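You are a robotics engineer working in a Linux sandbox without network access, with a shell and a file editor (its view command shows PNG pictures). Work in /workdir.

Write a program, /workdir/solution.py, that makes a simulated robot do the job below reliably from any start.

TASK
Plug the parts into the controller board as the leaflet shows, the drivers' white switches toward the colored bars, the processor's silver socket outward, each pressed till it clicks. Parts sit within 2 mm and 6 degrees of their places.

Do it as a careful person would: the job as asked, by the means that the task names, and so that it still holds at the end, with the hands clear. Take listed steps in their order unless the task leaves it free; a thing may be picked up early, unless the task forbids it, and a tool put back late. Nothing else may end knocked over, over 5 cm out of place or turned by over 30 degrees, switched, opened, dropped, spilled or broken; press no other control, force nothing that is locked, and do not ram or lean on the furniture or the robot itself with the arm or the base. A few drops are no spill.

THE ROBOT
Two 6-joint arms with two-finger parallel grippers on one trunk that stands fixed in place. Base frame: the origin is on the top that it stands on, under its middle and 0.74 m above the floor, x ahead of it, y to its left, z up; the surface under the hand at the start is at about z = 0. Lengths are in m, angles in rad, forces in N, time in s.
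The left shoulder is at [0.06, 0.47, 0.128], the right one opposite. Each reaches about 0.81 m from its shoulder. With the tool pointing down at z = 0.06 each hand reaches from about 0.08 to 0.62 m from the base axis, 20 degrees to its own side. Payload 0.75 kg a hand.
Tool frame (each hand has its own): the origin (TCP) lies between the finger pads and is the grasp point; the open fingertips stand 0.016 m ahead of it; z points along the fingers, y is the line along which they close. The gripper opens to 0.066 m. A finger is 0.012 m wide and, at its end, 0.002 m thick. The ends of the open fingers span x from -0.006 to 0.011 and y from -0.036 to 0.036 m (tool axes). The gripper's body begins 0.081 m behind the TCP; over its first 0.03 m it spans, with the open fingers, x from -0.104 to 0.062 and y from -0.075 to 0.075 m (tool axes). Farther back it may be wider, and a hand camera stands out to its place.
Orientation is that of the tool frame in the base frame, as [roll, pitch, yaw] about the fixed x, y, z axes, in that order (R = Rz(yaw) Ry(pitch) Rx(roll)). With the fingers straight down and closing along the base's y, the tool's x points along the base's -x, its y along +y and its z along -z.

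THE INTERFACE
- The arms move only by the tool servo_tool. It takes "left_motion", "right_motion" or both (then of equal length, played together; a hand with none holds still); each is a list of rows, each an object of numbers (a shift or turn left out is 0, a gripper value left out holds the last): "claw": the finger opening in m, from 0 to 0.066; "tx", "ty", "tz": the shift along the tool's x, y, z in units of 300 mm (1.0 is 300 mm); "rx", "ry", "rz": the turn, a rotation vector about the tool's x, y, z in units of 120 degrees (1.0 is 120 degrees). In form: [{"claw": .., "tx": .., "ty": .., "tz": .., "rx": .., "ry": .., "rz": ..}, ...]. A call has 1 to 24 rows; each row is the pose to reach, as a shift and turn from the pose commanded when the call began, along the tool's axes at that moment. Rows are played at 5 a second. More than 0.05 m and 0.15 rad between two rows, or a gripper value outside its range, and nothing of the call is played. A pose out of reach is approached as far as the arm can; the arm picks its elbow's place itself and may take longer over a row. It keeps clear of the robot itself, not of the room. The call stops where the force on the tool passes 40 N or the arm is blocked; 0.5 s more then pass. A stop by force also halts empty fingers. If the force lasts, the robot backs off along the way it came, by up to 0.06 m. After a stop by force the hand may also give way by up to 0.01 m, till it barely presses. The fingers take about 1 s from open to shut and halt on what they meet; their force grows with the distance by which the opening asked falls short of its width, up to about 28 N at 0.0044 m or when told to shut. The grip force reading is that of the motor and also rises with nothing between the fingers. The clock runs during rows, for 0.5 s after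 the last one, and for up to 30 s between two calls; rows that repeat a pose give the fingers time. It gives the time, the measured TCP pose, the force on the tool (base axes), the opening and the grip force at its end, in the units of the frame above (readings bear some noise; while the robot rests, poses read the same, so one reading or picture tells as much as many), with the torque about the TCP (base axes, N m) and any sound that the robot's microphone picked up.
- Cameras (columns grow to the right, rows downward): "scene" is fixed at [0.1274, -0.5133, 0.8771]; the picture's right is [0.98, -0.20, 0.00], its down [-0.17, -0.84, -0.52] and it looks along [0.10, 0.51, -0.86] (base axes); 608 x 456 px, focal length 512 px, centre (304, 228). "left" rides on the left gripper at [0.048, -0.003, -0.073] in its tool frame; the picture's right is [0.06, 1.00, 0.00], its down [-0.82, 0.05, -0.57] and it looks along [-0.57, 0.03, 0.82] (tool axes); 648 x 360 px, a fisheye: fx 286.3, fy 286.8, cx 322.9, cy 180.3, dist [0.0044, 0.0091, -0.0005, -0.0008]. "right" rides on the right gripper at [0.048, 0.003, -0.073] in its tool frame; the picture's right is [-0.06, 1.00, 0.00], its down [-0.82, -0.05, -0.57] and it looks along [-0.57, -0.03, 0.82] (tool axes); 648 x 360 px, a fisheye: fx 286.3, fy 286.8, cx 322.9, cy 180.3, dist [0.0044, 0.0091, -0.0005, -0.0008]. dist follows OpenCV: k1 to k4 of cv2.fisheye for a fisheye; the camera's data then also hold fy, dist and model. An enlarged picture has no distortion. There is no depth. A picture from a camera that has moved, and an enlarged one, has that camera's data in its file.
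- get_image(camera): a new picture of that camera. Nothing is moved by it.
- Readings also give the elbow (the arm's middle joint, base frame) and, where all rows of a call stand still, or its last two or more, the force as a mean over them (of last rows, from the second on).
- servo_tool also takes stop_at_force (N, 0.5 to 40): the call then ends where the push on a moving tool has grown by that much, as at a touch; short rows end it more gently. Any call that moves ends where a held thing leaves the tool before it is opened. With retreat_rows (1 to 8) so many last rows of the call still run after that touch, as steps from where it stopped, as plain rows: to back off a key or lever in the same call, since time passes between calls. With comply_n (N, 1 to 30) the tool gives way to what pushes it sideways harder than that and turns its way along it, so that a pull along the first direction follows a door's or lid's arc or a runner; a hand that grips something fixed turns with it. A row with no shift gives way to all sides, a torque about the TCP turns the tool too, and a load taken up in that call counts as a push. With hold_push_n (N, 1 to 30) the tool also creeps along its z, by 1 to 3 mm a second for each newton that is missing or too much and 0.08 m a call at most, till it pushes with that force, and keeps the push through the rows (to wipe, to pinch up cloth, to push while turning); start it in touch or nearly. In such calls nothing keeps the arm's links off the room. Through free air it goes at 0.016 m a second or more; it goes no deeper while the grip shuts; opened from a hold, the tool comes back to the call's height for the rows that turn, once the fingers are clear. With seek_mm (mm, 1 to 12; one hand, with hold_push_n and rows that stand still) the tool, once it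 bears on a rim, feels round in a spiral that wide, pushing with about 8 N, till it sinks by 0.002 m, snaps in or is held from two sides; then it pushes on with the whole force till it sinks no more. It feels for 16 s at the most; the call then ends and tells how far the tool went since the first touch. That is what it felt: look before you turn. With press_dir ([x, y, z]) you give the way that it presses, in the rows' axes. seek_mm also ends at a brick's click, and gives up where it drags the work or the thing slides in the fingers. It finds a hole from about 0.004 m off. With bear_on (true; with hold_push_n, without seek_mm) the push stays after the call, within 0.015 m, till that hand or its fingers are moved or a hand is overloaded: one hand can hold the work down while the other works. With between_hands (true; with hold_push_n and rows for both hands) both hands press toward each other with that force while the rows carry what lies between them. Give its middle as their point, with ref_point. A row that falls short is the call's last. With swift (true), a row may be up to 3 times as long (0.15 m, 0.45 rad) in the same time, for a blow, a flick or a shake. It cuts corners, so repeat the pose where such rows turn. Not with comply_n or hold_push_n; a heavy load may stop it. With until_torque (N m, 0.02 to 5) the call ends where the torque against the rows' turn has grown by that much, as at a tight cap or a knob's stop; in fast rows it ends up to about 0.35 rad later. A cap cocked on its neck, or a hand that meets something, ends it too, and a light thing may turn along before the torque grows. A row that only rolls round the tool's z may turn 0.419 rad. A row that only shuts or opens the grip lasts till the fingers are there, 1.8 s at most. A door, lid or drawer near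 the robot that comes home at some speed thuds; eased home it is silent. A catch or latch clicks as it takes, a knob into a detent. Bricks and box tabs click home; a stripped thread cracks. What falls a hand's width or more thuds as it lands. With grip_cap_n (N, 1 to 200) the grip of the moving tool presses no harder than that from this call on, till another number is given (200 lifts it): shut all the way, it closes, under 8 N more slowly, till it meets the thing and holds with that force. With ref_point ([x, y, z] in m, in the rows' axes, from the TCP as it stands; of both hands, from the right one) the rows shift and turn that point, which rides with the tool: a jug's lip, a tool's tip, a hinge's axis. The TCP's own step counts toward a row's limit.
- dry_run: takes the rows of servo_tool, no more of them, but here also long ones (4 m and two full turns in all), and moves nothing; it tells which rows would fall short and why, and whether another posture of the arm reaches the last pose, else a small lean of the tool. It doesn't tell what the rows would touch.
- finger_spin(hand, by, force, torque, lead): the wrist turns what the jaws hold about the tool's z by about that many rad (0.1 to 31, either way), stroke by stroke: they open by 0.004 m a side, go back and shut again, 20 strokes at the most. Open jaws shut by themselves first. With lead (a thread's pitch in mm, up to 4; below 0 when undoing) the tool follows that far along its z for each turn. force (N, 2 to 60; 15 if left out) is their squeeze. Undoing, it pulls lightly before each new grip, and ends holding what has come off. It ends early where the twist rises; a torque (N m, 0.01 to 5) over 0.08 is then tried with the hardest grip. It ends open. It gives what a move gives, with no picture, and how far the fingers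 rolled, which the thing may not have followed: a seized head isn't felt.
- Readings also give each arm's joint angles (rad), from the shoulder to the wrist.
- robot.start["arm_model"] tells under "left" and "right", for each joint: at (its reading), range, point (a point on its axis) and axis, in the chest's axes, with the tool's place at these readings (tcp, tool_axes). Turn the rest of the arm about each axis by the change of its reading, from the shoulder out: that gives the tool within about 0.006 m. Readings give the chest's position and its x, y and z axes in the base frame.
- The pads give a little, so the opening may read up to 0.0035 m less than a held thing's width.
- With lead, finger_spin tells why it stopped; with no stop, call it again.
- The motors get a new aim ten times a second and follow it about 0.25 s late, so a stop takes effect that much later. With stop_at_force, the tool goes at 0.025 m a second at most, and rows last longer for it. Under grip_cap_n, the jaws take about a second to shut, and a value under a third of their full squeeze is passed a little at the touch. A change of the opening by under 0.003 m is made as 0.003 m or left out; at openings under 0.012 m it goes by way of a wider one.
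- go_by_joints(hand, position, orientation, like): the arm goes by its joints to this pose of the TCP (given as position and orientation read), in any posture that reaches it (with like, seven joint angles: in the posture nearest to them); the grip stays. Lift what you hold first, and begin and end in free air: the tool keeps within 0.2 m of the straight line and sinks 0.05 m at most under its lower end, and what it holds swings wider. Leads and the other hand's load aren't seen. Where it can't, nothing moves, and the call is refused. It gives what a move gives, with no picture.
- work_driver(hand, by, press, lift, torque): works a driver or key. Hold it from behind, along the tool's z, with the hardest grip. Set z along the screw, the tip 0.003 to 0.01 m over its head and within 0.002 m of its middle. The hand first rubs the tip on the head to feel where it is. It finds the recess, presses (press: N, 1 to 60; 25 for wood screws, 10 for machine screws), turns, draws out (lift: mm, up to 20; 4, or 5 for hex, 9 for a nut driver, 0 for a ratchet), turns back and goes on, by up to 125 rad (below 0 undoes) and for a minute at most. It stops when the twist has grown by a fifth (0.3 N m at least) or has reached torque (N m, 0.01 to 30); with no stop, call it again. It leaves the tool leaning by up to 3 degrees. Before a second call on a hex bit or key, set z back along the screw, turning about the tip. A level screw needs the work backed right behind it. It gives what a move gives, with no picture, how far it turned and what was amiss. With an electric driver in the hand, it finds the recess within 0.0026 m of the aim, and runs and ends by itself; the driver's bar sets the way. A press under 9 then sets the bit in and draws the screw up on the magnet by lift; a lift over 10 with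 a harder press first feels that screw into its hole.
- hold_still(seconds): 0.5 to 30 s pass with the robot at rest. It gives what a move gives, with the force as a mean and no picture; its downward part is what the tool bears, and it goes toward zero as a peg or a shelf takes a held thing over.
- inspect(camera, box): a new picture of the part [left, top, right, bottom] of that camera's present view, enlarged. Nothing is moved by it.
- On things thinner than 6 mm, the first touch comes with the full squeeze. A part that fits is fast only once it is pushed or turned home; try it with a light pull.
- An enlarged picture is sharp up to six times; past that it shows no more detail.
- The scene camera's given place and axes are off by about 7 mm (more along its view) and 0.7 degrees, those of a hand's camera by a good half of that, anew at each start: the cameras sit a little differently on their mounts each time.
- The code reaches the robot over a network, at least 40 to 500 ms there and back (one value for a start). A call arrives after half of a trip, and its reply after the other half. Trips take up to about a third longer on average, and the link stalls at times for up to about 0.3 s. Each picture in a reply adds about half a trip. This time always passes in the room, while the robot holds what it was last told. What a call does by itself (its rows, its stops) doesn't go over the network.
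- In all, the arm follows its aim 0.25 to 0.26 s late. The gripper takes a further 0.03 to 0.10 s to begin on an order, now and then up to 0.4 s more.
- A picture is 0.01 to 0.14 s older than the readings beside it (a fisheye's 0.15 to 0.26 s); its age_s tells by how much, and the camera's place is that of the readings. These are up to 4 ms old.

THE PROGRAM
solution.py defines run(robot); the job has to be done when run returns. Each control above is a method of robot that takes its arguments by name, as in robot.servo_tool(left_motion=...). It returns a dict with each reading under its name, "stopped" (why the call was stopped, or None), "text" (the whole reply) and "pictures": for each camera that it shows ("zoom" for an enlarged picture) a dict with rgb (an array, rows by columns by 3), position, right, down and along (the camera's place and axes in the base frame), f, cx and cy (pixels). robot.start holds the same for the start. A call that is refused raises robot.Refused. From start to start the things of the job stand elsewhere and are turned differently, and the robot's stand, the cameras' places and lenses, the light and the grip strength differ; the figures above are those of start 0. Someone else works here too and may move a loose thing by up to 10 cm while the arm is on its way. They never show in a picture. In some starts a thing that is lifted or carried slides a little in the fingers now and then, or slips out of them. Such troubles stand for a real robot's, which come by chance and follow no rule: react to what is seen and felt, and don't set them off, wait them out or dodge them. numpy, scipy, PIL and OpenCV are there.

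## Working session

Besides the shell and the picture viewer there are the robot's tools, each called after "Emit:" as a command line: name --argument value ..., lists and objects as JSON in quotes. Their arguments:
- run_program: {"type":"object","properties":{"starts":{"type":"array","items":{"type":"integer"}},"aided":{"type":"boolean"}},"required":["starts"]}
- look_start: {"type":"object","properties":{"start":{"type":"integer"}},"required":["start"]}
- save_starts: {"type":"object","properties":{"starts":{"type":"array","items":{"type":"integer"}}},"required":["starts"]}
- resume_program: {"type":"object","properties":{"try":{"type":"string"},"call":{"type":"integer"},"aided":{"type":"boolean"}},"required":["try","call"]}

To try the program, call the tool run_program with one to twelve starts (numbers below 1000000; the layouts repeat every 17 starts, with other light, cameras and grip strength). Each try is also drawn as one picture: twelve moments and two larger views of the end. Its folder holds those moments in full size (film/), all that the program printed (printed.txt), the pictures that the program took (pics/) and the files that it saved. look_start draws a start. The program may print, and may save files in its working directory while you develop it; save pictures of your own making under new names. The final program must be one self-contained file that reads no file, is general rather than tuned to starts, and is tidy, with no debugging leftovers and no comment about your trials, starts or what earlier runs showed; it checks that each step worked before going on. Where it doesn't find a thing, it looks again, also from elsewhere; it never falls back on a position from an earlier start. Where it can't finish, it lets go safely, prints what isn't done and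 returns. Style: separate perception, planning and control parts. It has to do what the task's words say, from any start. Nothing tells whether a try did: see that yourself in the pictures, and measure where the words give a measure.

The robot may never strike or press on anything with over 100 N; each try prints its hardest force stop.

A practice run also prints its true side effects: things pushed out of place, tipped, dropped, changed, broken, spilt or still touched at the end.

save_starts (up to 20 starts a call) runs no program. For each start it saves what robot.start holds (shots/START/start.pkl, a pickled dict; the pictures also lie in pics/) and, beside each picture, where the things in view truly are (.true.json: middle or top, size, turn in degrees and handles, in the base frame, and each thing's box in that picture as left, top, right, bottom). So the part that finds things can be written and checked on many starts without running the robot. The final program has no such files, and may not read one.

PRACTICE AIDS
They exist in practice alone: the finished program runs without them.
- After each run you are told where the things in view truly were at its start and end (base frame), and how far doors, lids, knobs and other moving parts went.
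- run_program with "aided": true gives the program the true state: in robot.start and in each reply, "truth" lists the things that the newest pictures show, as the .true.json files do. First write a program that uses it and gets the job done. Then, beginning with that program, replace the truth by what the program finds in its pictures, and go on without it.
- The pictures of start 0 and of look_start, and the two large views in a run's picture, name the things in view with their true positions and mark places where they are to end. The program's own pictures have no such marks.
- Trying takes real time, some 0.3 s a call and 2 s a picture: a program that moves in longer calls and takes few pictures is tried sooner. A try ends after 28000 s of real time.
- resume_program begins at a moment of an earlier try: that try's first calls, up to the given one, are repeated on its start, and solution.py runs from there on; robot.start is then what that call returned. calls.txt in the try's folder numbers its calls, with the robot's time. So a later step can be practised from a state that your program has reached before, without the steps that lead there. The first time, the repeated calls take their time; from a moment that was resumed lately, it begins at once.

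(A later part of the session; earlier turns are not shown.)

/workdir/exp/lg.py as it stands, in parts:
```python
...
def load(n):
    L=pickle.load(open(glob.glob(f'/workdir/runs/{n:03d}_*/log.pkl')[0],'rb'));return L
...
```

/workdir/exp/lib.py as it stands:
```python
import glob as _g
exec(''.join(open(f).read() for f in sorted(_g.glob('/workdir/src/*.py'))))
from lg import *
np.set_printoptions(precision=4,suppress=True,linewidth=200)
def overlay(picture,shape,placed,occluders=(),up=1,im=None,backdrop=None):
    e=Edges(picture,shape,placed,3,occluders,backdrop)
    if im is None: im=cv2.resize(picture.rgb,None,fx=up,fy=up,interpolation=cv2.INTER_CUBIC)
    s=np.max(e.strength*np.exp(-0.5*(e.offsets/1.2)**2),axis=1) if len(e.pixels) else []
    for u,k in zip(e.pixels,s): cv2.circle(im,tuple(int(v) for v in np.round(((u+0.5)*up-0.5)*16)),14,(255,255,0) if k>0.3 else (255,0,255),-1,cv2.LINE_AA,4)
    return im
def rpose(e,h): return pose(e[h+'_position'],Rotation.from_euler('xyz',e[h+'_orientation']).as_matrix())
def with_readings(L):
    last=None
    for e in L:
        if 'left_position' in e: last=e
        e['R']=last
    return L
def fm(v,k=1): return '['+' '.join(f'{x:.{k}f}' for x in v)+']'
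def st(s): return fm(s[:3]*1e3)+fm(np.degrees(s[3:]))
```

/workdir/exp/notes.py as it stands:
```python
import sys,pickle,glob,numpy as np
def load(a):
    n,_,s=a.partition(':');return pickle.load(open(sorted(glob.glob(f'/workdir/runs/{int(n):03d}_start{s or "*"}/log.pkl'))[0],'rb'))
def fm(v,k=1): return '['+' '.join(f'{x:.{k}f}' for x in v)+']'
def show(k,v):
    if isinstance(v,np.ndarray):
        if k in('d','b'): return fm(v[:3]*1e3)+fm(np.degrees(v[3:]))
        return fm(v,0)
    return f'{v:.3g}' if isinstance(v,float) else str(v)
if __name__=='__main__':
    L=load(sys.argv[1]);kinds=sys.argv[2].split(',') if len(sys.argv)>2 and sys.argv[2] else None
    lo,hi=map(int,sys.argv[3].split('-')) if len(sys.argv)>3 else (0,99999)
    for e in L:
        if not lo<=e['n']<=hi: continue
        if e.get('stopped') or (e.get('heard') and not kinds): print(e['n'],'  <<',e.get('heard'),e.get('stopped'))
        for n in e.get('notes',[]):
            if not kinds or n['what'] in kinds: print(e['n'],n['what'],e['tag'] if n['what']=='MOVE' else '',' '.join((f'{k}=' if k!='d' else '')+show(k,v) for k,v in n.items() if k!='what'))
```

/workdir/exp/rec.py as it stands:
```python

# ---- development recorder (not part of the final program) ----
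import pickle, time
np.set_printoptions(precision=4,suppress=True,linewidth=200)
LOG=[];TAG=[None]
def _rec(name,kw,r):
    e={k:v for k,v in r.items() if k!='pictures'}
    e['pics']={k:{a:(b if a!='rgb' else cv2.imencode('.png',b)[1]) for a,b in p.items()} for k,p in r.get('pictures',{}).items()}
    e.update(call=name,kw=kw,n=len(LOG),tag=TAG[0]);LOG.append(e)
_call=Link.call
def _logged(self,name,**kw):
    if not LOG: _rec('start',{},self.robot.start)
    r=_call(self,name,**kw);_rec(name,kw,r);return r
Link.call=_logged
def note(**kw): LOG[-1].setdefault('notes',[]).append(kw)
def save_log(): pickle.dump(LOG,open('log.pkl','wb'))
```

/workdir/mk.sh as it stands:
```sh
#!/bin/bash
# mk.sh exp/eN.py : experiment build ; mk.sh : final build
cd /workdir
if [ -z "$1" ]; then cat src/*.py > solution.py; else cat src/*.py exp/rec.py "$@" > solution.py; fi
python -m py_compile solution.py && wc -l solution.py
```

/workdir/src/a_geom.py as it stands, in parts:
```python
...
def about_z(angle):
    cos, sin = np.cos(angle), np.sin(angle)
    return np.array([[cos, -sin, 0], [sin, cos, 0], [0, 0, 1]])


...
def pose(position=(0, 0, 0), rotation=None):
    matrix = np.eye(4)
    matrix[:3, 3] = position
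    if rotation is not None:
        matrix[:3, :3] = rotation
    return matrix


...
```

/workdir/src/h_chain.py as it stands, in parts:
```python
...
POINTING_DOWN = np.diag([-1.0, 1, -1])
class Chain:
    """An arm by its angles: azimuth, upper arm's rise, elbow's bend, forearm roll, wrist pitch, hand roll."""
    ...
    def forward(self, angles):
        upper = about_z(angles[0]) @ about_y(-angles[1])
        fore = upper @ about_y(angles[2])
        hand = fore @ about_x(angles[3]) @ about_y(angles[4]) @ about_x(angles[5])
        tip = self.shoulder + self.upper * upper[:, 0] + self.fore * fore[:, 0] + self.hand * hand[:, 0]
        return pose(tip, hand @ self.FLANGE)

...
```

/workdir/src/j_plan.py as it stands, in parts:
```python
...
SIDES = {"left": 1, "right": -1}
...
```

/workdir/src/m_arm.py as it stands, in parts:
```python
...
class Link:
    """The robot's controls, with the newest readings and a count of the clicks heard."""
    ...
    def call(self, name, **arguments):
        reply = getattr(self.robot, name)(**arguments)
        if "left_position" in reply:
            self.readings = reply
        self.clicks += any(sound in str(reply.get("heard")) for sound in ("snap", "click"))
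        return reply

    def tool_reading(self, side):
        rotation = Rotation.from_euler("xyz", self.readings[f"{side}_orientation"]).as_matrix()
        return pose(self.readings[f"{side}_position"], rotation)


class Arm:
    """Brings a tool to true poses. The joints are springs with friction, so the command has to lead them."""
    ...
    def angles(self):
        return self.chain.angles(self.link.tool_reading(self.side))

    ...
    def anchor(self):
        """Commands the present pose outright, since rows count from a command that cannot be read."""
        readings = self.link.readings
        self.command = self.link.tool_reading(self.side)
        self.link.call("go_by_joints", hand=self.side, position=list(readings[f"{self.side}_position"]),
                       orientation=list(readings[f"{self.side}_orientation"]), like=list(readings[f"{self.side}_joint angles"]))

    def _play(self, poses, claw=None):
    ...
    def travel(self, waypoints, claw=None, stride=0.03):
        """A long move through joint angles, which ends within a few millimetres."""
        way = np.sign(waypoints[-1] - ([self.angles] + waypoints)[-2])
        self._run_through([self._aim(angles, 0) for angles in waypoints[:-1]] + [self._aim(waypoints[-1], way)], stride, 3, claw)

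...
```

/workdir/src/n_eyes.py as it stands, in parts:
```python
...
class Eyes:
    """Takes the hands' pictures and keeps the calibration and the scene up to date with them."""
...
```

```bash
cd /workdir; python exp/notes.py 15 MOVE,MISHAP,h2.5,seek,anchor,noclick,push12,push18,push24,push30,relax,seated | cut -c1-130 | grep -v -e anchor -e relax; python exp/notes.py 15 seektext | cut -c1-330 | head -30
```

```text
40 MOVE None kind=terminal block side=right at=[127 -12 11] w=13.9 tilt=1.21e-06
55 h2.5  [0.1 0.4 1.9][0.0 -0.0 -0.1] f=[-1 0 3]
56   << snap stopped in row 5 (right hand): it sank and bears again, or is held from two sides; the commanded pose is now the meas
56 seek  [-0.6 0.4 -7.1][0.8 0.7 -0.4] f=[-1 -0 -0]
61 seated  sup=0.884 click=True pecks=1 [-0.3 0.1 0.8][0.0 0.3 -0.4]
61 MOVE MOTOR 6 kind=terminal block side=right at=[292 -285 11] w=13.9 tilt=1.21e-06
78 h2.5  [-0.1 -0.5 2.0][0.1 -0.1 0.3] f=[1 1 1]
79   << snap stopped in row 5 (right hand): it sank and bears again, or is held from two sides; the commanded pose is now the meas
79 seek  [-0.7 0.3 -7.2][1.2 1.3 0.4] f=[8 7 4]
84 seated  sup=0.895 click=True pecks=1 [-0.3 -0.0 0.8][-0.2 0.1 0.0]
84 MOVE MOTOR 5 kind=terminal block side=right at=[481 -230 11] w=13.9 tilt=1.21e-06
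100 h2.5  [2.0 -1.3 0.9][-0.4 -0.7 0.3] f=[-10 -10 -2]
101 h2.5  [0.0 0.2 -0.9][-0.3 0.0 -0.2] f=[12 14 -1]
102   << snap stopped in row 5 (right hand): it sank and bears again, or is held from two sides; the commanded pose is now the mea
102 seek  [-0.7 0.7 -6.9][2.0 1.4 -2.1] f=[5 6 2]
107 seated  sup=0.909 click=True pecks=2 [-0.3 0.2 0.9][0.5 0.1 -1.8]
107 MOVE MOTOR 4 kind=terminal block side=right at=[151 -249 11] w=13.9 tilt=10
122 h2.5  [-0.1 1.3 3.7][-0.0 0.1 -0.2] f=[2 0 -1]
123 h2.5  [-0.3 1.0 2.9][-0.0 0.2 -0.2] f=[9 9 1]
124 h2.5  [-0.1 0.7 2.9][-0.0 0.1 -0.2] f=[5 6 -0]
125   << snap stopped in row 5 (right hand): it sank and bears again, or is held from two sides; the commanded pose is now the mea
125 seek  [-0.8 0.5 -7.7][2.6 2.6 -0.0] f=[3 3 1]
130 seated  sup=0.945 click=True pecks=3 [-0.1 0.1 0.6][0.2 0.2 -0.0]
130 MOVE MOTOR 3 kind=terminal block side=right at=[533 -207 11] w=13.9 tilt=20
141 MISHAP  text=the terminal block was not gripped
144 MOVE MOTOR 2 kind=terminal block side=right at=[532 -208 11] w=13.9 tilt=0
146 MOVE table kind=terminal block side=right at=[529 -270 11] w=13.9 tilt=0
165 MOVE MOTOR 1 kind=terminal block side=left at=[116 -0 11] w=13.9 tilt=1.21e-06
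181 h2.5  [0.1 -1.0 2.5][-0.1 0.1 -0.4] f=[-6 6 -1]
182 h2.5  [-0.7 1.2 2.5][0.0 -0.0 -0.0] f=[-3 4 -0]
183 h2.5  [-0.3 1.6 2.9][0.2 -0.2 0.4] f=[6 -6 -2]
184   << snap stopped in row 5 (left hand): it sank and bears again, or is held from two sides; the commanded pose is now the meas
184 seek  [0.3 0.4 -7.5][2.8 -3.0 0.2] f=[3 -3 1]
189 seated  sup=0.874 click=True pecks=3 [0.4 0.2 0.8][0.4 -0.7 -0.0]
189 MOVE MOTOR 1 kind=blue driver side=left at=[174 39 14] w=18.1 tilt=1.21e-06
203 h2.5  [-1.2 -0.5 1.4][0.1 -0.0 0.2] f=[0 1 1]
204 h2.5  [-0.7 -0.7 2.7][0.0 0.1 -0.2] f=[-7 9 -1]
205 h2.5  [-0.5 -0.8 3.0][-0.1 0.1 -0.6] f=[-7 8 -1]
206   << None stopped in row 5 (left hand): it sank and bears again, or is held from two sides; the commanded pose is now the meas
206 seek  [5.8 4.8 -10.7][1.3 -0.9 -0.7] f=[-2 4 -3]
208 noclick  [5.0 4.0 -8.7][-0.3 -0.2 -0.6] f=[-0 1 7]
209 push12  [4.9 4.0 -8.7][-0.2 -0.1 -0.2] f=[4 -4 13]
210 push18  [4.9 4.0 -8.8][-0.2 -0.1 -0.1] f=[2 0 16]
211 push24  [4.9 4.0 -8.9][-0.2 -0.1 -0.1] f=[-1 3 17]
212 push30  [5.1 4.1 -9.0][-0.2 -0.1 -0.1] f=[3 -4 22]
216 seated  sup=0.369 click=False pecks=3 [0.7 0.6 3.3][-2.2 -0.8 -0.5]
216 MOVE J1 kind=blue driver side=left at=[227 152 14] w=18.1 tilt=1.21e-06
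229 h2.5  [-0.1 0.5 3.3][0.0 0.0 0.1] f=[6 -10 0]
230 seek  [-0.2 1.2 -5.3][0.6 -3.5 -2.7] f=[-1 -15 12]
232 noclick  [0.2 0.1 -4.7][-0.6 -3.6 -1.5] f=[-1 3 7]
233 push12  [-0.0 -0.3 -6.2][-0.3 -0.6 -0.4] f=[-2 3 11]
237 seated  sup=0.772 click=True pecks=1 [0.0 -0.1 -0.2][-0.1 -0.5 -1.2]
237 MOVE J2 kind=blue driver side=left at=[307 233 14] w=18.1 tilt=10
254 h2.5  [1.5 0.2 4.1][0.1 -0.0 0.0] f=[8 -14 0]
255 h2.5  [0.2 -0.0 1.1][0.2 0.1 -0.4] f=[10 -16 -0]
256   << snap stopped in row 5 (left hand): it sank and bears again, or is held from two sides; the commanded pose is now the meas
256 seek  [0.6 1.0 -6.7][1.5 -2.6 -2.0] f=[-6 10 -3]
261 seated  sup=0.778 click=True pecks=2 [0.0 0.2 0.4][0.0 -1.5 -1.6]
263 MOVE J5 kind=gold driver side=right at=[117 126 11] w=18.1 tilt=10
280 h2.5  [-0.1 0.8 0.7][0.1 -0.0 -0.4] f=[5 3 3]
281   << snap stopped in row 5 (right hand): it sank and bears again, or is held from two sides; the commanded pose is now the mea
281 seek  [-0.2 0.6 -6.4][0.3 0.2 -0.8] f=[7 7 4]
286 seated  sup=0.79 click=True pecks=1 [0.0 0.3 -0.2][0.4 0.1 -0.7]
288 MOVE J4 kind=gold driver side=left at=[421 335 11] w=21 tilt=20
303 h2.5  [0.6 0.4 3.1][0.2 -0.1 -0.2] f=[1 -1 3]
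304   << snap stopped in row 5 (left hand): it sank and bears again, or is held from two sides; the commanded pose is now the meas
304 seek  [1.8 0.8 -6.6][0.8 -2.2 -0.2] f=[-2 2 2]
309 seated  sup=0.809 click=True pecks=1 [-0.1 0.5 -0.2][0.9 2.1 -0.2]
309 MOVE J4 kind=gold driver side=left at=[514 63 11] w=21 tilt=10
329 MOVE J6 kind=gold driver side=right at=[163 2 11] w=18.1 tilt=1.21e-06
345 h2.5  [-1.6 1.2 2.4][0.1 0.2 -0.5] f=[7 8 -1]
346 h2.5  [0.9 0.5 2.2][0.3 -0.0 -0.1] f=[9 8 -2]
347 h2.5  [1.3 -0.8 2.3][-0.0 -0.2 0.2] f=[-6 -6 0]
348   << snap stopped in row 5 (right hand): it sank and bears again, or is held from two sides; the commanded pose is now the mea
348 seek  [-0.3 1.7 -7.2][0.8 1.1 1.3] f=[2 1 2]
353 seated  sup=0.851 click=True pecks=3 [0.1 0.2 0.3][-1.9 -0.1 1.5]
353 MOVE J6 kind=processor side=right at=[107 -101 12] w=15.9 tilt=10
369 h2.5  [1.8 0.4 2.1][-0.0 -0.2 0.1] f=[5 7 2]
370 h2.5  [1.6 0.4 2.2][-0.0 -0.2 0.1] f=[-1 -4 -1]
371 h2.5  [1.0 0.4 4.0][-0.0 -0.1 0.1] f=[-5 -11 -1]
372   << None stopped in row 5 (right hand): it sank and bears again, or is held from two sides; the commanded pose is now the mea
372 seek  [-2.5 -0.1 -6.8][1.0 2.9 -0.0] f=[-1 -3 -0]
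374 noclick  [1.4 0.3 -4.7][2.7 -8.8 0.2] f=[-1 -1 8]
376 push12  [0.5 -0.4 -5.8][0.4 -1.1 0.5] f=[8 13 10]
377 push18  [0.5 -0.3 -5.9][0.4 -0.5 0.6] f=[2 5 11]
378 push24  [0.9 -0.3 -6.5][0.5 -0.7 0.7] f=[7 13 16]
379 push30  [0.9 -0.3 -6.6][0.6 -0.7 0.7] f=[9 18 19]
383 seated  sup=0.796 click=False pecks=3 [1.6 0.3 -0.5][1.8 -4.3 0.7]
385 MOVE table kind=red fuse side=left at=[404 167 2] w=18 tilt=1.67
401 MOVE 10 A kind=red fuse side=right at=[104 -55 2] w=18 tilt=40
418 h2.5  [-0.6 -0.2 1.9][0.0 0.1 0.2] f=[0 -6 0]
419   << None stopped in row 5 (right hand): it sank and bears again, or is held from two sides; the commanded pose is now the mea
419 seek  [-1.1 10.8 -10.8][6.7 2.3 -0.0] f=[2 1 1]
421 noclick  [-0.2 21.8 -19.6][16.8 3.1 -0.5] f=[-1 -1 7]
424 push12  [1.5 15.1 -24.7][-0.9 -0.3 -0.4] f=[-2 -2 11]
425 push18  [1.1 15.0 -24.9][-0.9 0.8 -0.6] f=[3 3 16]
426 push24  [1.1 14.9 -24.9][-0.9 0.8 -0.9] f=[0 -5 22]
427 push30  [1.1 14.8 -25.1][-1.0 0.8 -0.9] f=[3 1 28]
431 seated  sup=0.83 click=False pecks=1 [0.7 -1.5 -3.9][-6.0 -0.1 0.1]
431 MOVE 10 A kind=yellow fuse side=right at=[503 -125 2] w=18 tilt=1.67
449 MOVE table kind=yellow fuse side=right at=[104 -53 2] w=18 tilt=40
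464 h2.5  [-2.2 -0.7 3.4][-0.1 0.3 -0.3] f=[-1 -0 3]
465 h2.5  [-2.2 -0.4 3.4][-0.0 0.6 -0.5] f=[2 7 -1]
466 h2.5  [0.2 -0.7 1.8][-0.2 0.1 -0.0] f=[1 7 -3]
467 seek  [-1.5 2.1 -5.3][1.5 1.2 2.0] f=[-3 -7 12]
469 noclick  [-1.3 -0.6 -0.5][-6.6 2.2 1.4] f=[-0 1 5]
473 seated  sup=0.451 click=False pecks=3 [0.1 -0.6 1.5][2.0 1.5 0.3]
473 MOVE 20 A kind=relay side=right at=[472 -277 18] w=25.8 tilt=1.21e-06
490 h2.5  [0.4 0.4 1.6][-0.1 -0.1 -0.6] f=[-1 -1 1]
491 seek  [0.1 0.4 -8.7][0.1 0.6 -1.4] f=[-0 2 10]
493 noclick  [0.4 0.3 -8.5][-0.1 -0.1 -1.4] f=[-2 -1 8]
494 push12  [0.5 0.2 -9.8][-0.0 -0.1 -0.3] f=[2 4 13]
498 seated  sup=0.735 click=True pecks=1 [2.1 0.6 0.9][0.5 -2.4 0.0]
56   << snap stopped in row 5 (right hand): it sank and bears again, or is held from two sides; the commanded pose is now the measured one
56 seektext  stopped=stopped in row 5 (right hand): it sank and bears again, or is held from two sides; the commanded pose is now the measured one heard=snap text=time_s: 148.9
left_position: [0.3017, 0.466, 0.2221]
left_orientation: [-3.11, 0.037, 3.112]
left_force: [-0.8, 0.3, -0.8]
left_mean force: [0.3, -0.15, -0.01]
left_torque: [0.03, 0.01, 0.02]
left_width: 0.066
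left_finger_force: 0.0
left_joint angles: [-0.009, w=0.013
79   << snap stopped in row 5 (right hand): it sank and bears again, or is held from two sides; the commanded pose is now the measured one
79 seektext  stopped=stopped in row 5 (right hand): it sank and bears again, or is held from two sides; the commanded pose is now the measured one heard=snap text=time_s: 203.4
left_position: [0.3016, 0.4659, 0.2222]
left_orientation: [-3.11, 0.036, 3.11]
left_force: [0.6, -0.9, -0.1]
left_mean force: [0.01, -0.03, -0.08]
left_torque: [0.0, -0.04, 0.02]
left_width: 0.066
left_finger_force: 0.1
left_joint angles: [-0.01, w=0.013
102   << snap stopped in row 5 (right hand): it sank and bears again, or is held from two sides; the commanded pose is now the measured one
102 seektext  stopped=stopped in row 5 (right hand): it sank and bears again, or is held from two sides; the commanded pose is now the measured one heard=snap text=time_s: 256.7
left_position: [0.3016, 0.4659, 0.2222]
left_orientation: [-3.11, 0.036, 3.11]
left_force: [0.0, -0.8, -0.1]
left_mean force: [0.08, -0.05, -0.04]
left_torque: [-0.01, -0.02, -0.04]
left_width: 0.066
left_finger_force: 0.0
left_joint angles: [-0. w=0.013
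```

```bash
cd /workdir && python exp/notes.py 14 touch,held,sink,push4,push8,push12,push16,push20 503-644 | cut -c1-150; python exp/notes.py 15 "" 128-146 | cut -c1-150;python exp/notes.py 15 "" 196-207 | cut -c1-150 | grep -v -e seektext -e '^left'; python exp/notes.py 15 "" 401-421 | cut -c1-150 | grep -v -e seektext -e '^left'
```

```text
514 held  sup=0.83 [0.6 0.4 -1.3][-0.8 0.9 -0.7] bsup=0.813 width=0.018 b=[-0.2 0.3 0.4][0.0 -0.0 0.1]
518 held  sup=0.838 [-0.1 -0.0 0.2][0.1 -0.1 0.0] bsup=0.794 width=0.018 b=[-0.3 0.2 0.2][0.0 0.1 -0.0]
523 touch  [-2.5 0.3 0.2][-0.1 0.3 0.2] f=[0 1 4]
530 touch  [-0.3 -0.0 -0.5][0.2 0.3 -0.3] f=[-0 -0 5]
537 touch  [-1.3 -0.1 -0.1][0.0 0.5 -0.1] f=[-0 -0 5]
542 touch  [-0.5 0.0 0.0][0.0 0.8 -0.0] f=[-1 2 5]
545 held  sup=0.774 [-0.1 -0.4 -0.2][0.8 -0.3 0.8] bsup=0.8 width=0.018 b=[-0.4 0.2 0.2][0.1 0.1 0.0]
548 touch  [-1.1 0.2 -0.1][0.3 0.1 -0.2] f=[-1 -10 6]
554 touch  [-1.8 0.3 0.3][0.1 0.3 0.3] f=[-2 3 5]
559 touch  [-0.8 -1.1 0.1][0.1 0.4 -0.1] f=[-2 -1 5]
566 touch  [-0.3 -0.4 -0.1][-0.1 0.1 0.1] f=[-2 -8 4]
569 held  sup=0.796 [0.2 0.0 0.3][0.0 1.1 0.0] bsup=0.806 width=0.018 b=[-0.2 0.3 0.2][0.0 0.1 0.0]
572 touch  [-1.5 -0.2 0.4][-0.1 0.3 -0.3] f=[-1 -9 3]
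579 touch  [-0.9 0.4 0.6][0.1 0.1 -0.1] f=[0 -2 4]
586 touch  [-0.2 -0.5 -0.2][0.2 0.3 -0.1] f=[-3 -3 6]
591 touch  [0.4 -0.2 -0.2][0.1 -0.0 0.1] f=[-0 -1 4]
594 held  sup=0.819 [0.1 -0.0 0.2][-0.1 0.5 -0.1] bsup=0.82 width=0.018 b=[-0.1 0.3 0.1][-0.1 0.1 -0.0]
599 touch  [-2.2 1.0 0.2][0.4 0.4 0.0] f=[-1 -5 5]
606 touch  [-0.6 0.9 -0.3][0.0 0.5 -0.2] f=[-2 4 5]
613 touch  [-1.6 -0.4 0.2][0.3 0.5 0.2] f=[-0 3 4]
618 touch  [-1.1 0.7 0.3][0.0 0.5 0.0] f=[-2 -1 4]
621 held  sup=0.852 [-1.9 0.0 1.4][-0.8 -4.2 -0.4] bsup=0.806 width=0.018 b=[0.0 0.1 0.1][-0.0 -0.1 -0.0]
626 touch  [-0.1 -0.1 -0.8][0.2 0.0 -0.2] f=[1 -2 3]
631 touch  [-0.9 0.6 -1.2][0.1 0.1 -0.2] f=[-1 -7 3]
636 touch  [-0.1 -1.2 -1.5][-0.1 0.1 0.1] f=[0 -2 3]
637 sink  [-0.2 -0.5 -2.7][0.3 -0.1 0.1] f=[-0 -4 5]
638 push4  [-0.3 -0.7 -3.3][0.1 -0.1 0.1] f=[-1 -2 6]
639 push8  [-0.3 -0.6 -4.7][-0.4 0.0 0.0] f=[-0 -2 10]
640 push12  [-0.1 -0.4 -8.4][-0.9 0.2 -0.1] f=[-0 -5 12]
130 seated  sup=0.945 click=True pecks=3 [-0.1 0.1 0.6][0.2 0.2 -0.0]
130 MOVE MOTOR 3 kind=terminal block side=right at=[533 -207 11] w=13.9 tilt=20
134 pick  kind=terminal block sup=0.954 [-0.1 -1.0 -1.3][0.0 0.0 1.1]
136 down  [-1.5 -1.1 -1.3][-0.1 0.1 -0.3]
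137 down  [-0.1 -1.0 -0.8][-0.4 0.2 -0.1]
140 atgrip  [0.4 -0.5 -1.7][-0.2 -0.1 0.2] bias=[2 10 2 0 -1 -1]
141 MISHAP  text=the terminal block was not gripped
144 MOVE MOTOR 2 kind=terminal block side=right at=[532 -208 11] w=13.9 tilt=0
146 MOVE table kind=terminal block side=right at=[529 -270 11] w=13.9 tilt=0
196 atgrip  [0.1 -0.2 -0.0][0.3 0.0 0.1] bias=[-1 6 -3 -1 4 -0]
199 held  sup=0.758 [-0.9 -0.1 4.0][0.5 -3.0 -0.3] bsup=0.704 width=0.0168 b=[-0.2 0.1 0.1][-0.2 -0.1 0.0]
200 h8  [0.0 -0.3 5.7][-0.4 0.3 0.4] f=[7 -8 -2]
201 h4.5  [-0.0 -0.1 5.1][-0.1 0.0 -0.2] f=[8 -10 -1]
202 held  sup=0.765 [0.1 -0.0 -0.1][0.0 0.1 0.0] bsup=0.702 width=0.0168 b=[0.0 0.5 -0.2][0.1 -0.2 -0.1]
203 h2.5  [-1.2 -0.5 1.4][0.1 -0.0 0.2] f=[0 1 1]
204 h2.5  [-0.7 -0.7 2.7][0.0 0.1 -0.2] f=[-7 9 -1]
205 h2.5  [-0.5 -0.8 3.0][-0.1 0.1 -0.6] f=[-7 8 -1]
206   << None stopped in row 5 (left hand): it sank and bears again, or is held from two sides; the commanded pose is now the measured one
206 seek  [5.8 4.8 -10.7][1.3 -0.9 -0.7] f=[-2 4 -3]
207 anchor  [5.4 5.0 -10.9][1.3 -0.8 -0.7] f=[-0 1 7]
401 MOVE 10 A kind=red fuse side=right at=[104 -55 2] w=18 tilt=40
404 pick  kind=red fuse sup=0.885 [-0.2 -2.8 -0.2][-0.5 -0.7 0.8]
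406 down  [1.6 1.3 1.7][0.7 -0.6 0.2]
407 down  [-0.7 1.1 -0.1][0.1 -0.0 0.2]
410 atgrip  [0.6 -0.1 0.4][0.3 -0.2 0.4] bias=[-3 7 2 4 3 -4]
414 held  sup=0.85 [-0.7 -0.2 1.9][0.6 -0.1 0.2] bsup=0.801 width=0.018 b=[-0.7 0.5 0.5][0.1 0.4 0.2]
415 h8  [2.7 0.5 6.0][-0.3 -0.1 -0.4] f=[-2 -8 2]
416 h4.5  [0.5 -0.6 5.6][-0.2 0.2 -0.2] f=[-0 -3 2]
417 held  sup=0.816 [-0.1 -0.0 0.2][0.1 -0.3 0.0] bsup=0.838 width=0.018 b=[-0.4 0.3 0.4][0.1 0.4 0.1]
418 h2.5  [-0.6 -0.2 1.9][0.0 0.1 0.2] f=[0 -6 0]
419   << None stopped in row 5 (right hand): it sank and bears again, or is held from two sides; the commanded pose is now the measured one
419 seek  [-1.1 10.8 -10.8][6.7 2.3 -0.0] f=[2 1 1]
420 anchor  [-1.1 10.8 -10.7][6.7 2.2 -0.1] f=[-1 -1 7]
421 held  sup=0.852 [1.1 0.8 14.1][0.4 10.1 0.9] bsup=0.78 width=0.0168 b=[-0.3 0.4 0.4][-0.0 0.3 0.0]
421 noclick  [-0.2 21.8 -19.6][16.8 3.1 -0.5] f=[-1 -1 7]
```

```bash
cd /workdir && cat > exp/d3.py <<'EOF'
from lg import *
import sys
L=load(int(sys.argv[1]))
for k,e in enumerate(L):
    if 'seek_mm' in e.get('kw',{}):
        p=next(x for x in L[k-1::-1] if 'time_s' in x)
        extra=[l for l in e['text'].split('\n') if not l.startswith(('left_','right_','time_s','chest'))]
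        print(k,e['tag'],'%.1fs'%(e['time_s']-p['time_s']),' | '.join(x[:230] for x in extra if 'commanded pose is now' not in x or 'sank and' not in x))
EOF
cd exp && python d3.py 15 | cut -c1-420
```

```text
56 MOTOR 6 5.6s right joints allow a turn about the tool's z of: [0.698, -5.236] | the right tool went since the first touch: [-0.0008, -0.0007, -0.0066] | heard: snap
79 MOTOR 5 9.2s right joints allow a turn about the tool's z of: [0.698, -5.236] | the right tool went since the first touch: [-0.0017, -0.0018, -0.0079] | heard: snap
102 MOTOR 4 10.7s right joints allow a turn about the tool's z of: [0.524, -5.411] | the right tool went since the first touch: [-0.0009, -0.0003, -0.0012] | heard: snap
125 MOTOR 3 9.7s right joints allow a turn about the tool's z of: [0.698, -5.236] | the right tool went since the first touch: [-0.0009, -0.0008, -0.0015] | heard: snap
184 MOTOR 1 9.1s left joints allow a turn about the tool's z of: [5.411, -0.698] | the left tool went since the first touch: [-0.0037, 0.002, -0.0083] | heard: snap
206 J1 8.3s left joints allow a turn about the tool's z of: [0.698, -5.236] | the left tool went since the first touch: [0.0027, -0.0029, -0.0105]
230 J2 17.9s left joints allow a turn about the tool's z of: [0.698, -5.236] | the left tool went since the first touch: [0.0001, 0.0017, -0.0043]
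256 J3 13.3s left joints allow a turn about the tool's z of: [0.873, -5.061] | the left tool went since the first touch: [-0.0001, 0.0007, -0.0059] | heard: snap
281 J5 8.9s right joints allow a turn about the tool's z of: [5.411, -0.524] | the right tool went since the first touch: [-0.0002, 0.0, -0.0049] | heard: snap
304 J4 8.6s left joints allow a turn about the tool's z of: [5.411, -0.524] | the left tool went since the first touch: [-0.0011, -0.0004, -0.0066] | heard: snap
348 J6 14.4s right joints allow a turn about the tool's z of: [2.269, -3.665] | the right tool went since the first touch: [0.0004, -0.0001, -0.0066] | heard: snap
372 the processor's socket 10.8s right joints allow a turn about the tool's z of: [0.349, -5.585] | the right tool went since the first touch: [-0.0028, -0.0018, -0.0055]
419 10 A 11.3s right joints allow a turn about the tool's z of: [4.189, -1.745] | the right tool went since the first touch: [0.007, -0.003, -0.011]
467 20 A 18.2s right joints allow a turn about the tool's z of: [4.363, -1.745] | the right tool went since the first touch: [0.0003, -0.0021, -0.0041]
491 the relay's socket 17.6s right joints allow a turn about the tool's z of: [3.665, -2.269] | the right tool went since the first touch: [-0.0001, -0.0002, -0.0055]
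```

```bash
cd /workdir && ls -t exp/*.py | head -40 | tr '\n' ' '; diff <(cat src/a_geom.py) <(head -94 runs/013_*/solution.py) >/dev/null; awk '/development recorder/{f=1} f' runs/013_*/solution.py | tail -n +15 | head -70
```

```text
exp/d3.py exp/d1.py exp/d2.py exp/notes.py exp/main.py exp/pl.py exp/v8.py exp/e9.py exp/v7.py exp/v6.py exp/v5.py exp/sv2.py exp/v3.py exp/sv.py exp/v4.py exp/v2.py exp/v1.py exp/e8.py exp/t7.py exp/e7.py exp/tq.py exp/lg.py exp/e6.py exp/pp.py exp/tc.py exp/fg3.py exp/fg2.py exp/lib.py exp/e5.py exp/e4.py exp/rec.py exp/tk.py exp/fg.py exp/cp.py exp/pm.py exp/ke.py exp/cb.py exp/r1.py exp/e3.py exp/base.py def save_log(): pickle.dump(LOG,open('log.pkl','wb'))
def run(robot):
    link=Link(robot);a=Arm(link,'left');rng=np.random.default_rng(0)
    def go(T,hold=4):
        ps=a.rows_through([a.chain.angles(T)],0.04);return a.play(ps+ps[-1:]*hold)
    def gj(T):
        r=link.call('go_by_joints',hand='left',position=T[:3,3].tolist(),orientation=Rotation.from_matrix(T[:3,:3]).as_euler('xyz').tolist(),like=list(a.read('joint angles')))
        a.command=T;return r
    def nt(what): note(what=what,lag=a.chain.angles(a.command)-a.angles(),q=a.angles(),t=link.readings['time_s'],raw=a.read('joint angles'))
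    try:
        b=Arm(link,'right');ps=b.rows_through([b.chain.angles(pose([0.3,-0.45,0.2],POINTING_DOWN))],0.04);b.play(ps)
        T=pose([0.38,0.06,0.09],about_z(0.2)@POINTING_DOWN);go(T);nt('first');q0=a.chain.angles(T)
        for mode in('servo','gj','servo8','gj+hold'):
            for k in range(12):
                q=q0+np.array([0,0,0,*rng.normal(0,0.006,2),0]);G=a.chain.forward(q)
                if mode=='servo': a.play([G]*3)
                elif mode=='servo8': a.play([G]*10)
                else: gj(G)
                if mode=='gj+hold': link.call('hold_still',seconds=1)
                nt(mode)
        for k in range(8): a.play([a.command]*3);nt('same')
        for k in range(4): link.call('hold_still',seconds=1);nt('hold')
    finally: save_log()
```

```bash
cd /workdir && cat > exp/d4.py <<'EOF'
from lib import *
L=load(15)
for side in SIDES:
    ch=Chain(L[0]['arm_model'][side],np.array(L[0]['chest position']))
    E=[e for e in L if 'left_position' in e]
    Q=np.array([ch.angles(rpose(e,side)) for e in E]);J=np.array([e[side+'_joint angles'] for e in E])
    _,i=np.unique(J,axis=0,return_index=True);Q=Q[i];J=J[i]
    A=np.linalg.lstsq(np.c_[Q,np.ones(len(Q))],J,rcond=None)[0]
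    print(side,len(Q));print(A.T.round(4));print('resid mrad',((np.c_[Q,np.ones(len(Q))]@A-J).std(axis=0)*1e3).round(2))
    m=L[0]['arm_model'][side];print(m['at'],m['range'])
EOF
cd exp && python d4.py
```

```text
left 181
[[-0.9997 -0.0001  0.0001 -0.0012 -0.      0.0001  0.0004]
 [-0.0001 -1.0007  0.0007  0.0006  0.0001 -0.      1.3748]
 [ 0.      0.      0.      0.      0.      0.      0.    ]
 [ 0.0002  0.001   0.9989  0.0006 -0.001   0.      0.1975]
 [-0.0002 -0.0019  0.0015 -1.0013  0.0022 -0.0003 -0.0028]
 [-0.0001 -0.0015  0.002  -0.001   1.0013 -0.     -0.0028]
 [ 0.0004 -0.0007  0.0006 -0.0015  0.0005 -0.9997 -0.0011]]
resid mrad [0.77 0.94 0.   1.51 0.9  1.41 0.91]
[0.91316, 0.32132, 0.0, 1.18543, 0.0007, 1.65841, 0.90652] [[-3.05433, 3.05433], [-1.81514, 1.22173], [0.0, 0.0], [0.03491, 3.10669], [-3.05433, 3.05433], [-1.8326, 2.19911], [-3.05433, 3.05433]]
right 291
[[ 1.0004  0.0002 -0.0002 -0.     -0.0002 -0.0001 -0.0001]
 [-0.     -0.9993 -0.0003  0.0002 -0.0013 -0.0001  1.3759]
 [ 0.      0.      0.      0.      0.      0.      0.    ]
 [-0.0001 -0.0012  1.0004 -0.0003  0.0017  0.0002  0.1954]
 [ 0.0004 -0.0002  0.0003  1.0005  0.0015  0.0004 -0.0024]
 [ 0.0002  0.002  -0.0007 -0.      0.9987 -0.0001 -0.0001]
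 [ 0.0002  0.     -0.0003 -0.0007 -0.0008  0.9998  0.0003]]
resid mrad [0.7  0.85 0.   1.17 0.93 1.24 1.07]
[0.89658, 0.22777, 0.0, 1.32034, 0.00157, 1.61617, 0.88785] [[-3.05433, 3.05433], [-1.81514, 1.22173], [0.0, 0.0], [0.03491, 3.10669], [-3.05433, 3.05433], [-1.8326, 2.19911], [-3.05433, 3.05433]]
```

```bash
cd /workdir && cat > exp/e10.py <<'EOF'
def run(robot):
    link=Link(robot);eyes=Eyes(link);cal=eyes.calibration;rng=np.random.default_rng(0)
    a=Arm(link,cal,'left');b=Arm(link,cal,'right')
    SG=np.array([-1,-1,1,-1,1,-1.]);OF=np.array([0,1.3750,0.1965,0,0,0])
    def gj(q,exact=True):
        T=a.chain.forward(q);like=np.insert(SG*q+OF,2,0.0).tolist() if exact else list(link.readings['left_joint angles'])
        link.call('go_by_joints',hand='left',position=T[:3,3].tolist(),orientation=Rotation.from_matrix(T[:3,:3]).as_euler('xyz').tolist(),like=like)
        a.command=T
    def sv(q): a._play([a.chain.forward(q)]*4)
    def nt(what,q): note(what=what,cmd=q,q=a.angles,p=link.tool_reading('left')[:3,3],t=link.readings['time_s'],raw=link.readings['left_joint angles'])
    try:
        b.anchor();b.travel([b.chain.angles(pose([0.3,-0.45,0.2],POINTING_DOWN))])
        a.anchor();T=pose([0.38,0.06,0.09],about_z(0.2)@POINTING_DOWN);q0=a.chain.angles(T);a.travel([q0])
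        for mode,f in (('gjx',gj),('servo',sv)):
            for k in range(14):
                q=q0+np.array([0,0,0,*rng.normal(0,0.006,2),0]);f(q);nt(mode,q)
            for k in range(7):
                for d in (0.02,-0.02):
                    q=q0+np.array([0,d,0,0,0,0]);f(q);nt(mode+('up' if d>0 else 'dn'),q)
        for k in range(6):
            q=q0+np.array([0,0,0,*rng.normal(0,0.006,2),0]);gj(q);nt('gjx2',q);a._play([a.command]*4);nt('then',q)
    finally: save_log()
EOF
./mk.sh exp/e10.py
```

```text
1811 solution.py
```

Emit:
run_program --starts '[0]' --aided true

```text
start 0: the program ran to its end; ended at 86 s after 72 calls; force stops 0; side effects: none; picture: runs/016_start0/film.png
truly, at the start (base frame, m): blue stepper driver middle [0.177, 0.037, 0.014], turned -37.0 degrees; green terminal block middle [0.13, -0.011, 0.011], turned 89.0 degrees; blue stepper driver middle [0.312, 0.229, 0.014], turned 87.0 degrees; green terminal block middle [0.482, -0.233, 0.011], turned -138.0 degrees; blue stepper driver middle [0.23, 0.151, 0.014], turned -18.0 degrees; green terminal block middle [0.151, -0.248, 0.011], turned 167.0 degrees; gold stepper driver middle [0.425, 0.333, 0.011], turned 132.0 degrees; green terminal block middle [0.534, -0.211, 0.011], turned -41.0 degrees; gold stepper driver middle [0.118, 0.126, 0.011], turned -174.0 degrees; green terminal block middle [0.531, -0.007, 0.011], turned -9.0 degrees; gold stepper driver middle [0.52, 0.06, 0.011], turned 157.0 degrees; green terminal block middle [0.292, -0.286, 0.011], turned 90.0 degrees; red processor module middle [0.108, -0.1, 0.012], turned 87.0 degrees; black relay middle [0.472, -0.281, 0.018], turned -96.0 degrees; red fuse middle [0.408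, 0.165, 0.002], turned 14.0 degrees; yellow fuse middle [0.505, -0.129, 0.002], turned 49.0 degrees
truly, at the end (base frame, m): blue stepper driver middle [0.177, 0.037, 0.014], turned -37.0 degrees; green terminal block middle [0.13, -0.011, 0.011], turned 89.0 degrees; blue stepper driver middle [0.312, 0.229, 0.014], turned 87.0 degrees; green terminal block middle [0.482, -0.233, 0.011], turned -138.0 degrees; blue stepper driver middle [0.23, 0.151, 0.014], turned -18.0 degrees; green terminal block middle [0.151, -0.248, 0.011], turned 167.0 degrees; gold stepper driver middle [0.425, 0.333, 0.011], turned 132.0 degrees; green terminal block middle [0.534, -0.211, 0.011], turned -41.0 degrees; gold stepper driver middle [0.118, 0.126, 0.011], turned -174.0 degrees; green terminal block middle [0.531, -0.007, 0.011], turned -9.0 degrees; gold stepper driver middle [0.52, 0.06, 0.011], turned 157.0 degrees; green terminal block middle [0.292, -0.286, 0.011], turned 90.0 degrees; red processor module middle [0.108, -0.1, 0.012], turned 87.0 degrees; black relay middle [0.472, -0.281, 0.018], turned -96.0 degrees; red fuse middle [0.408, 0.165, 0.002], turned 14.0 degrees; yellow fuse middle [0.505, -0.129, 0.002], turned 49.0 degrees
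```

```bash
cd /workdir/exp && cat > d5.py <<'EOF'
from lib import *
import sys
L=load(int(sys.argv[1]));t=0
for e in L:
    for n in e.get('notes',[]):
        print(n['what'].ljust(8),fm((n['cmd']-n['q'])*1e3),fm(n['p']*1e3),'%.1f'%(n['t']-t));t=n['t']
EOF
python d5.py 16
```

```text
gjx      [-2.6 7.6 -17.1 1.8 3.8 -2.2] [378.6 63.6 81.0] 8.9
gjx      [-2.3 11.3 -15.3 3.1 -1.1 -1.8] [378.2 64.5 79.7] 0.9
gjx      [-2.2 11.6 -14.7 -4.0 0.2 -1.6] [378.2 64.4 79.7] 0.8
gjx      [-2.1 11.7 -14.3 3.9 -2.8 -1.1] [377.9 65.7 79.8] 0.8
gjx      [-2.6 13.2 -11.7 -0.9 3.8 -2.7] [379.8 61.4 79.7] 0.9
gjx      [-2.2 13.9 -10.3 0.5 -2.9 -2.5] [377.9 63.2 79.8] 0.8
gjx      [-2.2 13.4 -11.7 -4.2 4.9 -1.4] [378.0 61.3 79.6] 0.8
gjx      [-2.1 13.2 -12.4 2.3 2.3 -1.2] [377.9 61.3 79.5] 0.9
gjx      [-2.1 12.7 -12.3 4.2 -2.4 -0.9] [377.4 62.7 79.8] 0.8
gjx      [-2.5 13.7 -9.9 4.0 3.8 -2.3] [378.6 63.4 80.0] 0.8
gjx      [-1.7 11.7 -14.7 -3.3 7.3 -0.8] [378.4 64.3 79.6] 0.8
gjx      [-1.6 12.1 -14.2 -6.5 1.0 -0.7] [378.4 64.2 79.6] 0.9
gjx      [-2.1 14.6 -9.6 2.9 4.1 -1.1] [379.8 62.8 79.6] 1.0
gjx      [-1.7 15.1 -9.1 -7.9 0.6 -0.6] [380.2 62.3 79.5] 0.9
gjxup    [-1.7 32.8 -11.9 -2.1 0.4 -0.9] [378.9 63.5 79.9] 0.8
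gjxdn    [-1.9 9.9 -11.8 -0.8 -2.2 -1.5] [377.9 64.5 71.1] 0.9
gjxup    [-1.5 39.5 -11.3 1.1 -2.8 -1.3] [377.8 63.7 76.6] 0.9
gjxdn    [-1.3 6.0 -12.0 0.2 2.6 -0.9] [378.2 63.3 73.0] 0.8
gjxup    [-1.9 41.0 -9.5 0.6 -8.5 -1.8] [377.6 64.5 76.4] 0.9
gjxdn    [-0.6 8.5 -10.8 -1.1 -1.0 -0.1] [377.8 63.7 72.1] 0.8
gjxup    [-1.4 42.6 -7.6 -0.3 -8.3 -1.1] [377.8 64.1 76.1] 0.9
gjxdn    [-1.4 11.6 -8.5 -0.3 -3.0 -1.1] [378.0 63.8 71.2] 0.9
gjxup    [-1.3 37.8 -7.7 1.5 -2.7 -1.2] [378.3 62.8 78.5] 0.8
gjxdn    [-1.7 10.0 -8.2 2.4 -4.0 -1.9] [377.7 63.6 72.1] 0.9
gjxup    [-1.5 34.2 -7.2 2.0 0.8 -1.3] [378.9 62.0 80.5] 0.8
gjxdn    [-1.0 9.3 -11.8 0.6 -0.1 -0.9] [377.6 63.7 71.4] 0.9
gjxup    [-1.8 38.4 -8.1 1.1 -2.7 -1.6] [378.5 63.1 78.1] 0.9
gjxdn    [-1.6 6.5 -8.1 1.1 1.0 -1.4] [378.6 62.8 73.9] 0.8
servo    [-1.4 26.8 -7.9 -0.8 -0.3 -1.5] [378.1 63.0 73.8] 1.5
servo    [-0.9 26.1 -7.8 -4.1 -3.6 -0.9] [377.8 62.9 74.2] 1.6
servo    [-0.8 25.6 -8.0 1.1 2.8 -0.8] [378.0 62.6 74.4] 1.4
servo    [-0.3 25.3 -8.2 0.6 -1.5 0.1] [377.8 63.3 74.5] 1.4
servo    [-0.5 24.8 -8.5 -2.8 -3.4 -0.4] [377.7 63.0 74.7] 1.5
servo    [-0.3 24.5 -8.3 3.0 7.2 -1.7] [378.2 63.1 74.9] 1.4
servo    [-0.5 25.1 -8.0 -1.9 1.9 -1.3] [376.5 63.1 74.7] 1.4
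servo    [-0.3 25.0 -7.5 1.9 0.4 -0.8] [378.7 63.9 74.9] 1.4
servo    [-0.3 23.4 -10.9 -3.7 -0.3 -1.0] [378.8 63.5 74.7] 1.4
servo    [-0.6 25.3 -6.7 0.8 -5.6 -0.0] [377.6 66.1 75.1] 1.5
servo    [-1.3 23.8 -8.5 5.1 4.3 -0.9] [379.0 64.2 75.2] 1.4
servo    [-0.9 23.4 -7.7 -0.9 -2.2 -0.9] [379.6 62.2 75.6] 1.4
servo    [-0.2 24.6 -9.0 -3.5 6.2 -1.1] [378.8 62.8 74.6] 1.5
servo    [-0.5 24.1 -9.5 -3.4 4.2 -0.9] [377.6 62.1 74.7] 1.4
servoup  [-0.2 33.3 -10.3 2.9 2.4 -0.2] [378.0 61.8 80.1] 1.4
servodn  [-0.6 7.5 -11.8 3.8 -0.1 -1.0] [377.0 63.1 72.3] 1.4
servoup  [0.2 39.4 -3.1 2.0 -11.6 0.2] [377.2 62.8 79.1] 1.5
servodn  [-0.4 15.7 -1.3 0.6 -4.2 -2.2] [378.3 62.3 71.1] 1.4
servoup  [-0.1 36.2 -4.4 1.1 2.6 -1.8] [379.1 60.9 80.3] 1.4
servodn  [-0.1 9.7 -5.0 0.6 4.7 -0.8] [378.9 61.3 73.1] 1.4
servoup  [-0.2 40.9 -6.9 1.5 6.3 -2.0] [379.0 61.0 77.1] 1.4
servodn  [-0.3 14.9 -4.4 0.1 1.6 -2.0] [378.6 62.0 70.6] 1.4
servoup  [0.3 33.8 -11.6 -0.7 6.1 -1.1] [378.6 61.8 79.4] 1.5
servodn  [-0.8 4.7 -16.2 0.1 10.0 -2.4] [378.3 62.8 72.4] 1.4
servoup  [-0.2 39.1 -18.8 2.5 7.0 -1.3] [377.1 63.1 74.6] 1.4
servodn  [-0.4 10.6 -19.0 0.6 8.4 -2.2] [377.2 63.7 68.6] 1.5
servoup  [-0.1 38.0 -15.0 0.2 -2.4 -1.8] [376.9 64.0 76.3] 1.4
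servodn  [-0.1 7.7 -13.9 0.1 -0.5 -1.9] [377.0 63.9 71.6] 1.5
gjx2     [-0.5 27.4 -14.4 1.4 7.9 -1.9] [377.8 63.6 71.6] 0.8
then     [-0.4 28.1 -12.4 1.4 6.6 -1.8] [377.9 63.4 71.8] 1.4
gjx2     [0.2 28.3 -12.1 -1.4 0.6 -0.5] [376.9 62.0 71.8] 0.8
then     [-0.1 27.5 -12.5 -0.5 1.9 -0.9] [377.0 61.8 72.1] 1.5
gjx2     [0.2 27.2 -12.1 1.7 2.7 -0.2] [377.8 61.3 72.3] 0.8
then     [0.2 27.1 -11.7 1.7 2.2 -0.2] [377.8 61.3 72.5] 1.4
gjx2     [0.3 26.1 -13.5 1.5 3.5 -0.6] [379.2 63.6 72.5] 0.8
then     [0.2 26.2 -12.4 1.5 2.4 -0.8] [379.3 63.6 72.8] 1.5
gjx2     [0.3 25.9 -12.5 -6.0 5.5 0.2] [379.3 63.2 72.9] 0.8
then     [0.6 25.9 -12.2 -6.0 5.1 0.5] [379.2 63.1 73.0] 1.4
gjx2     [-0.5 25.3 -12.2 2.8 1.1 -1.1] [377.8 65.4 73.4] 0.9
then     [-0.6 24.6 -12.5 2.4 -0.3 -1.1] [377.7 65.7 73.7] 1.4
```

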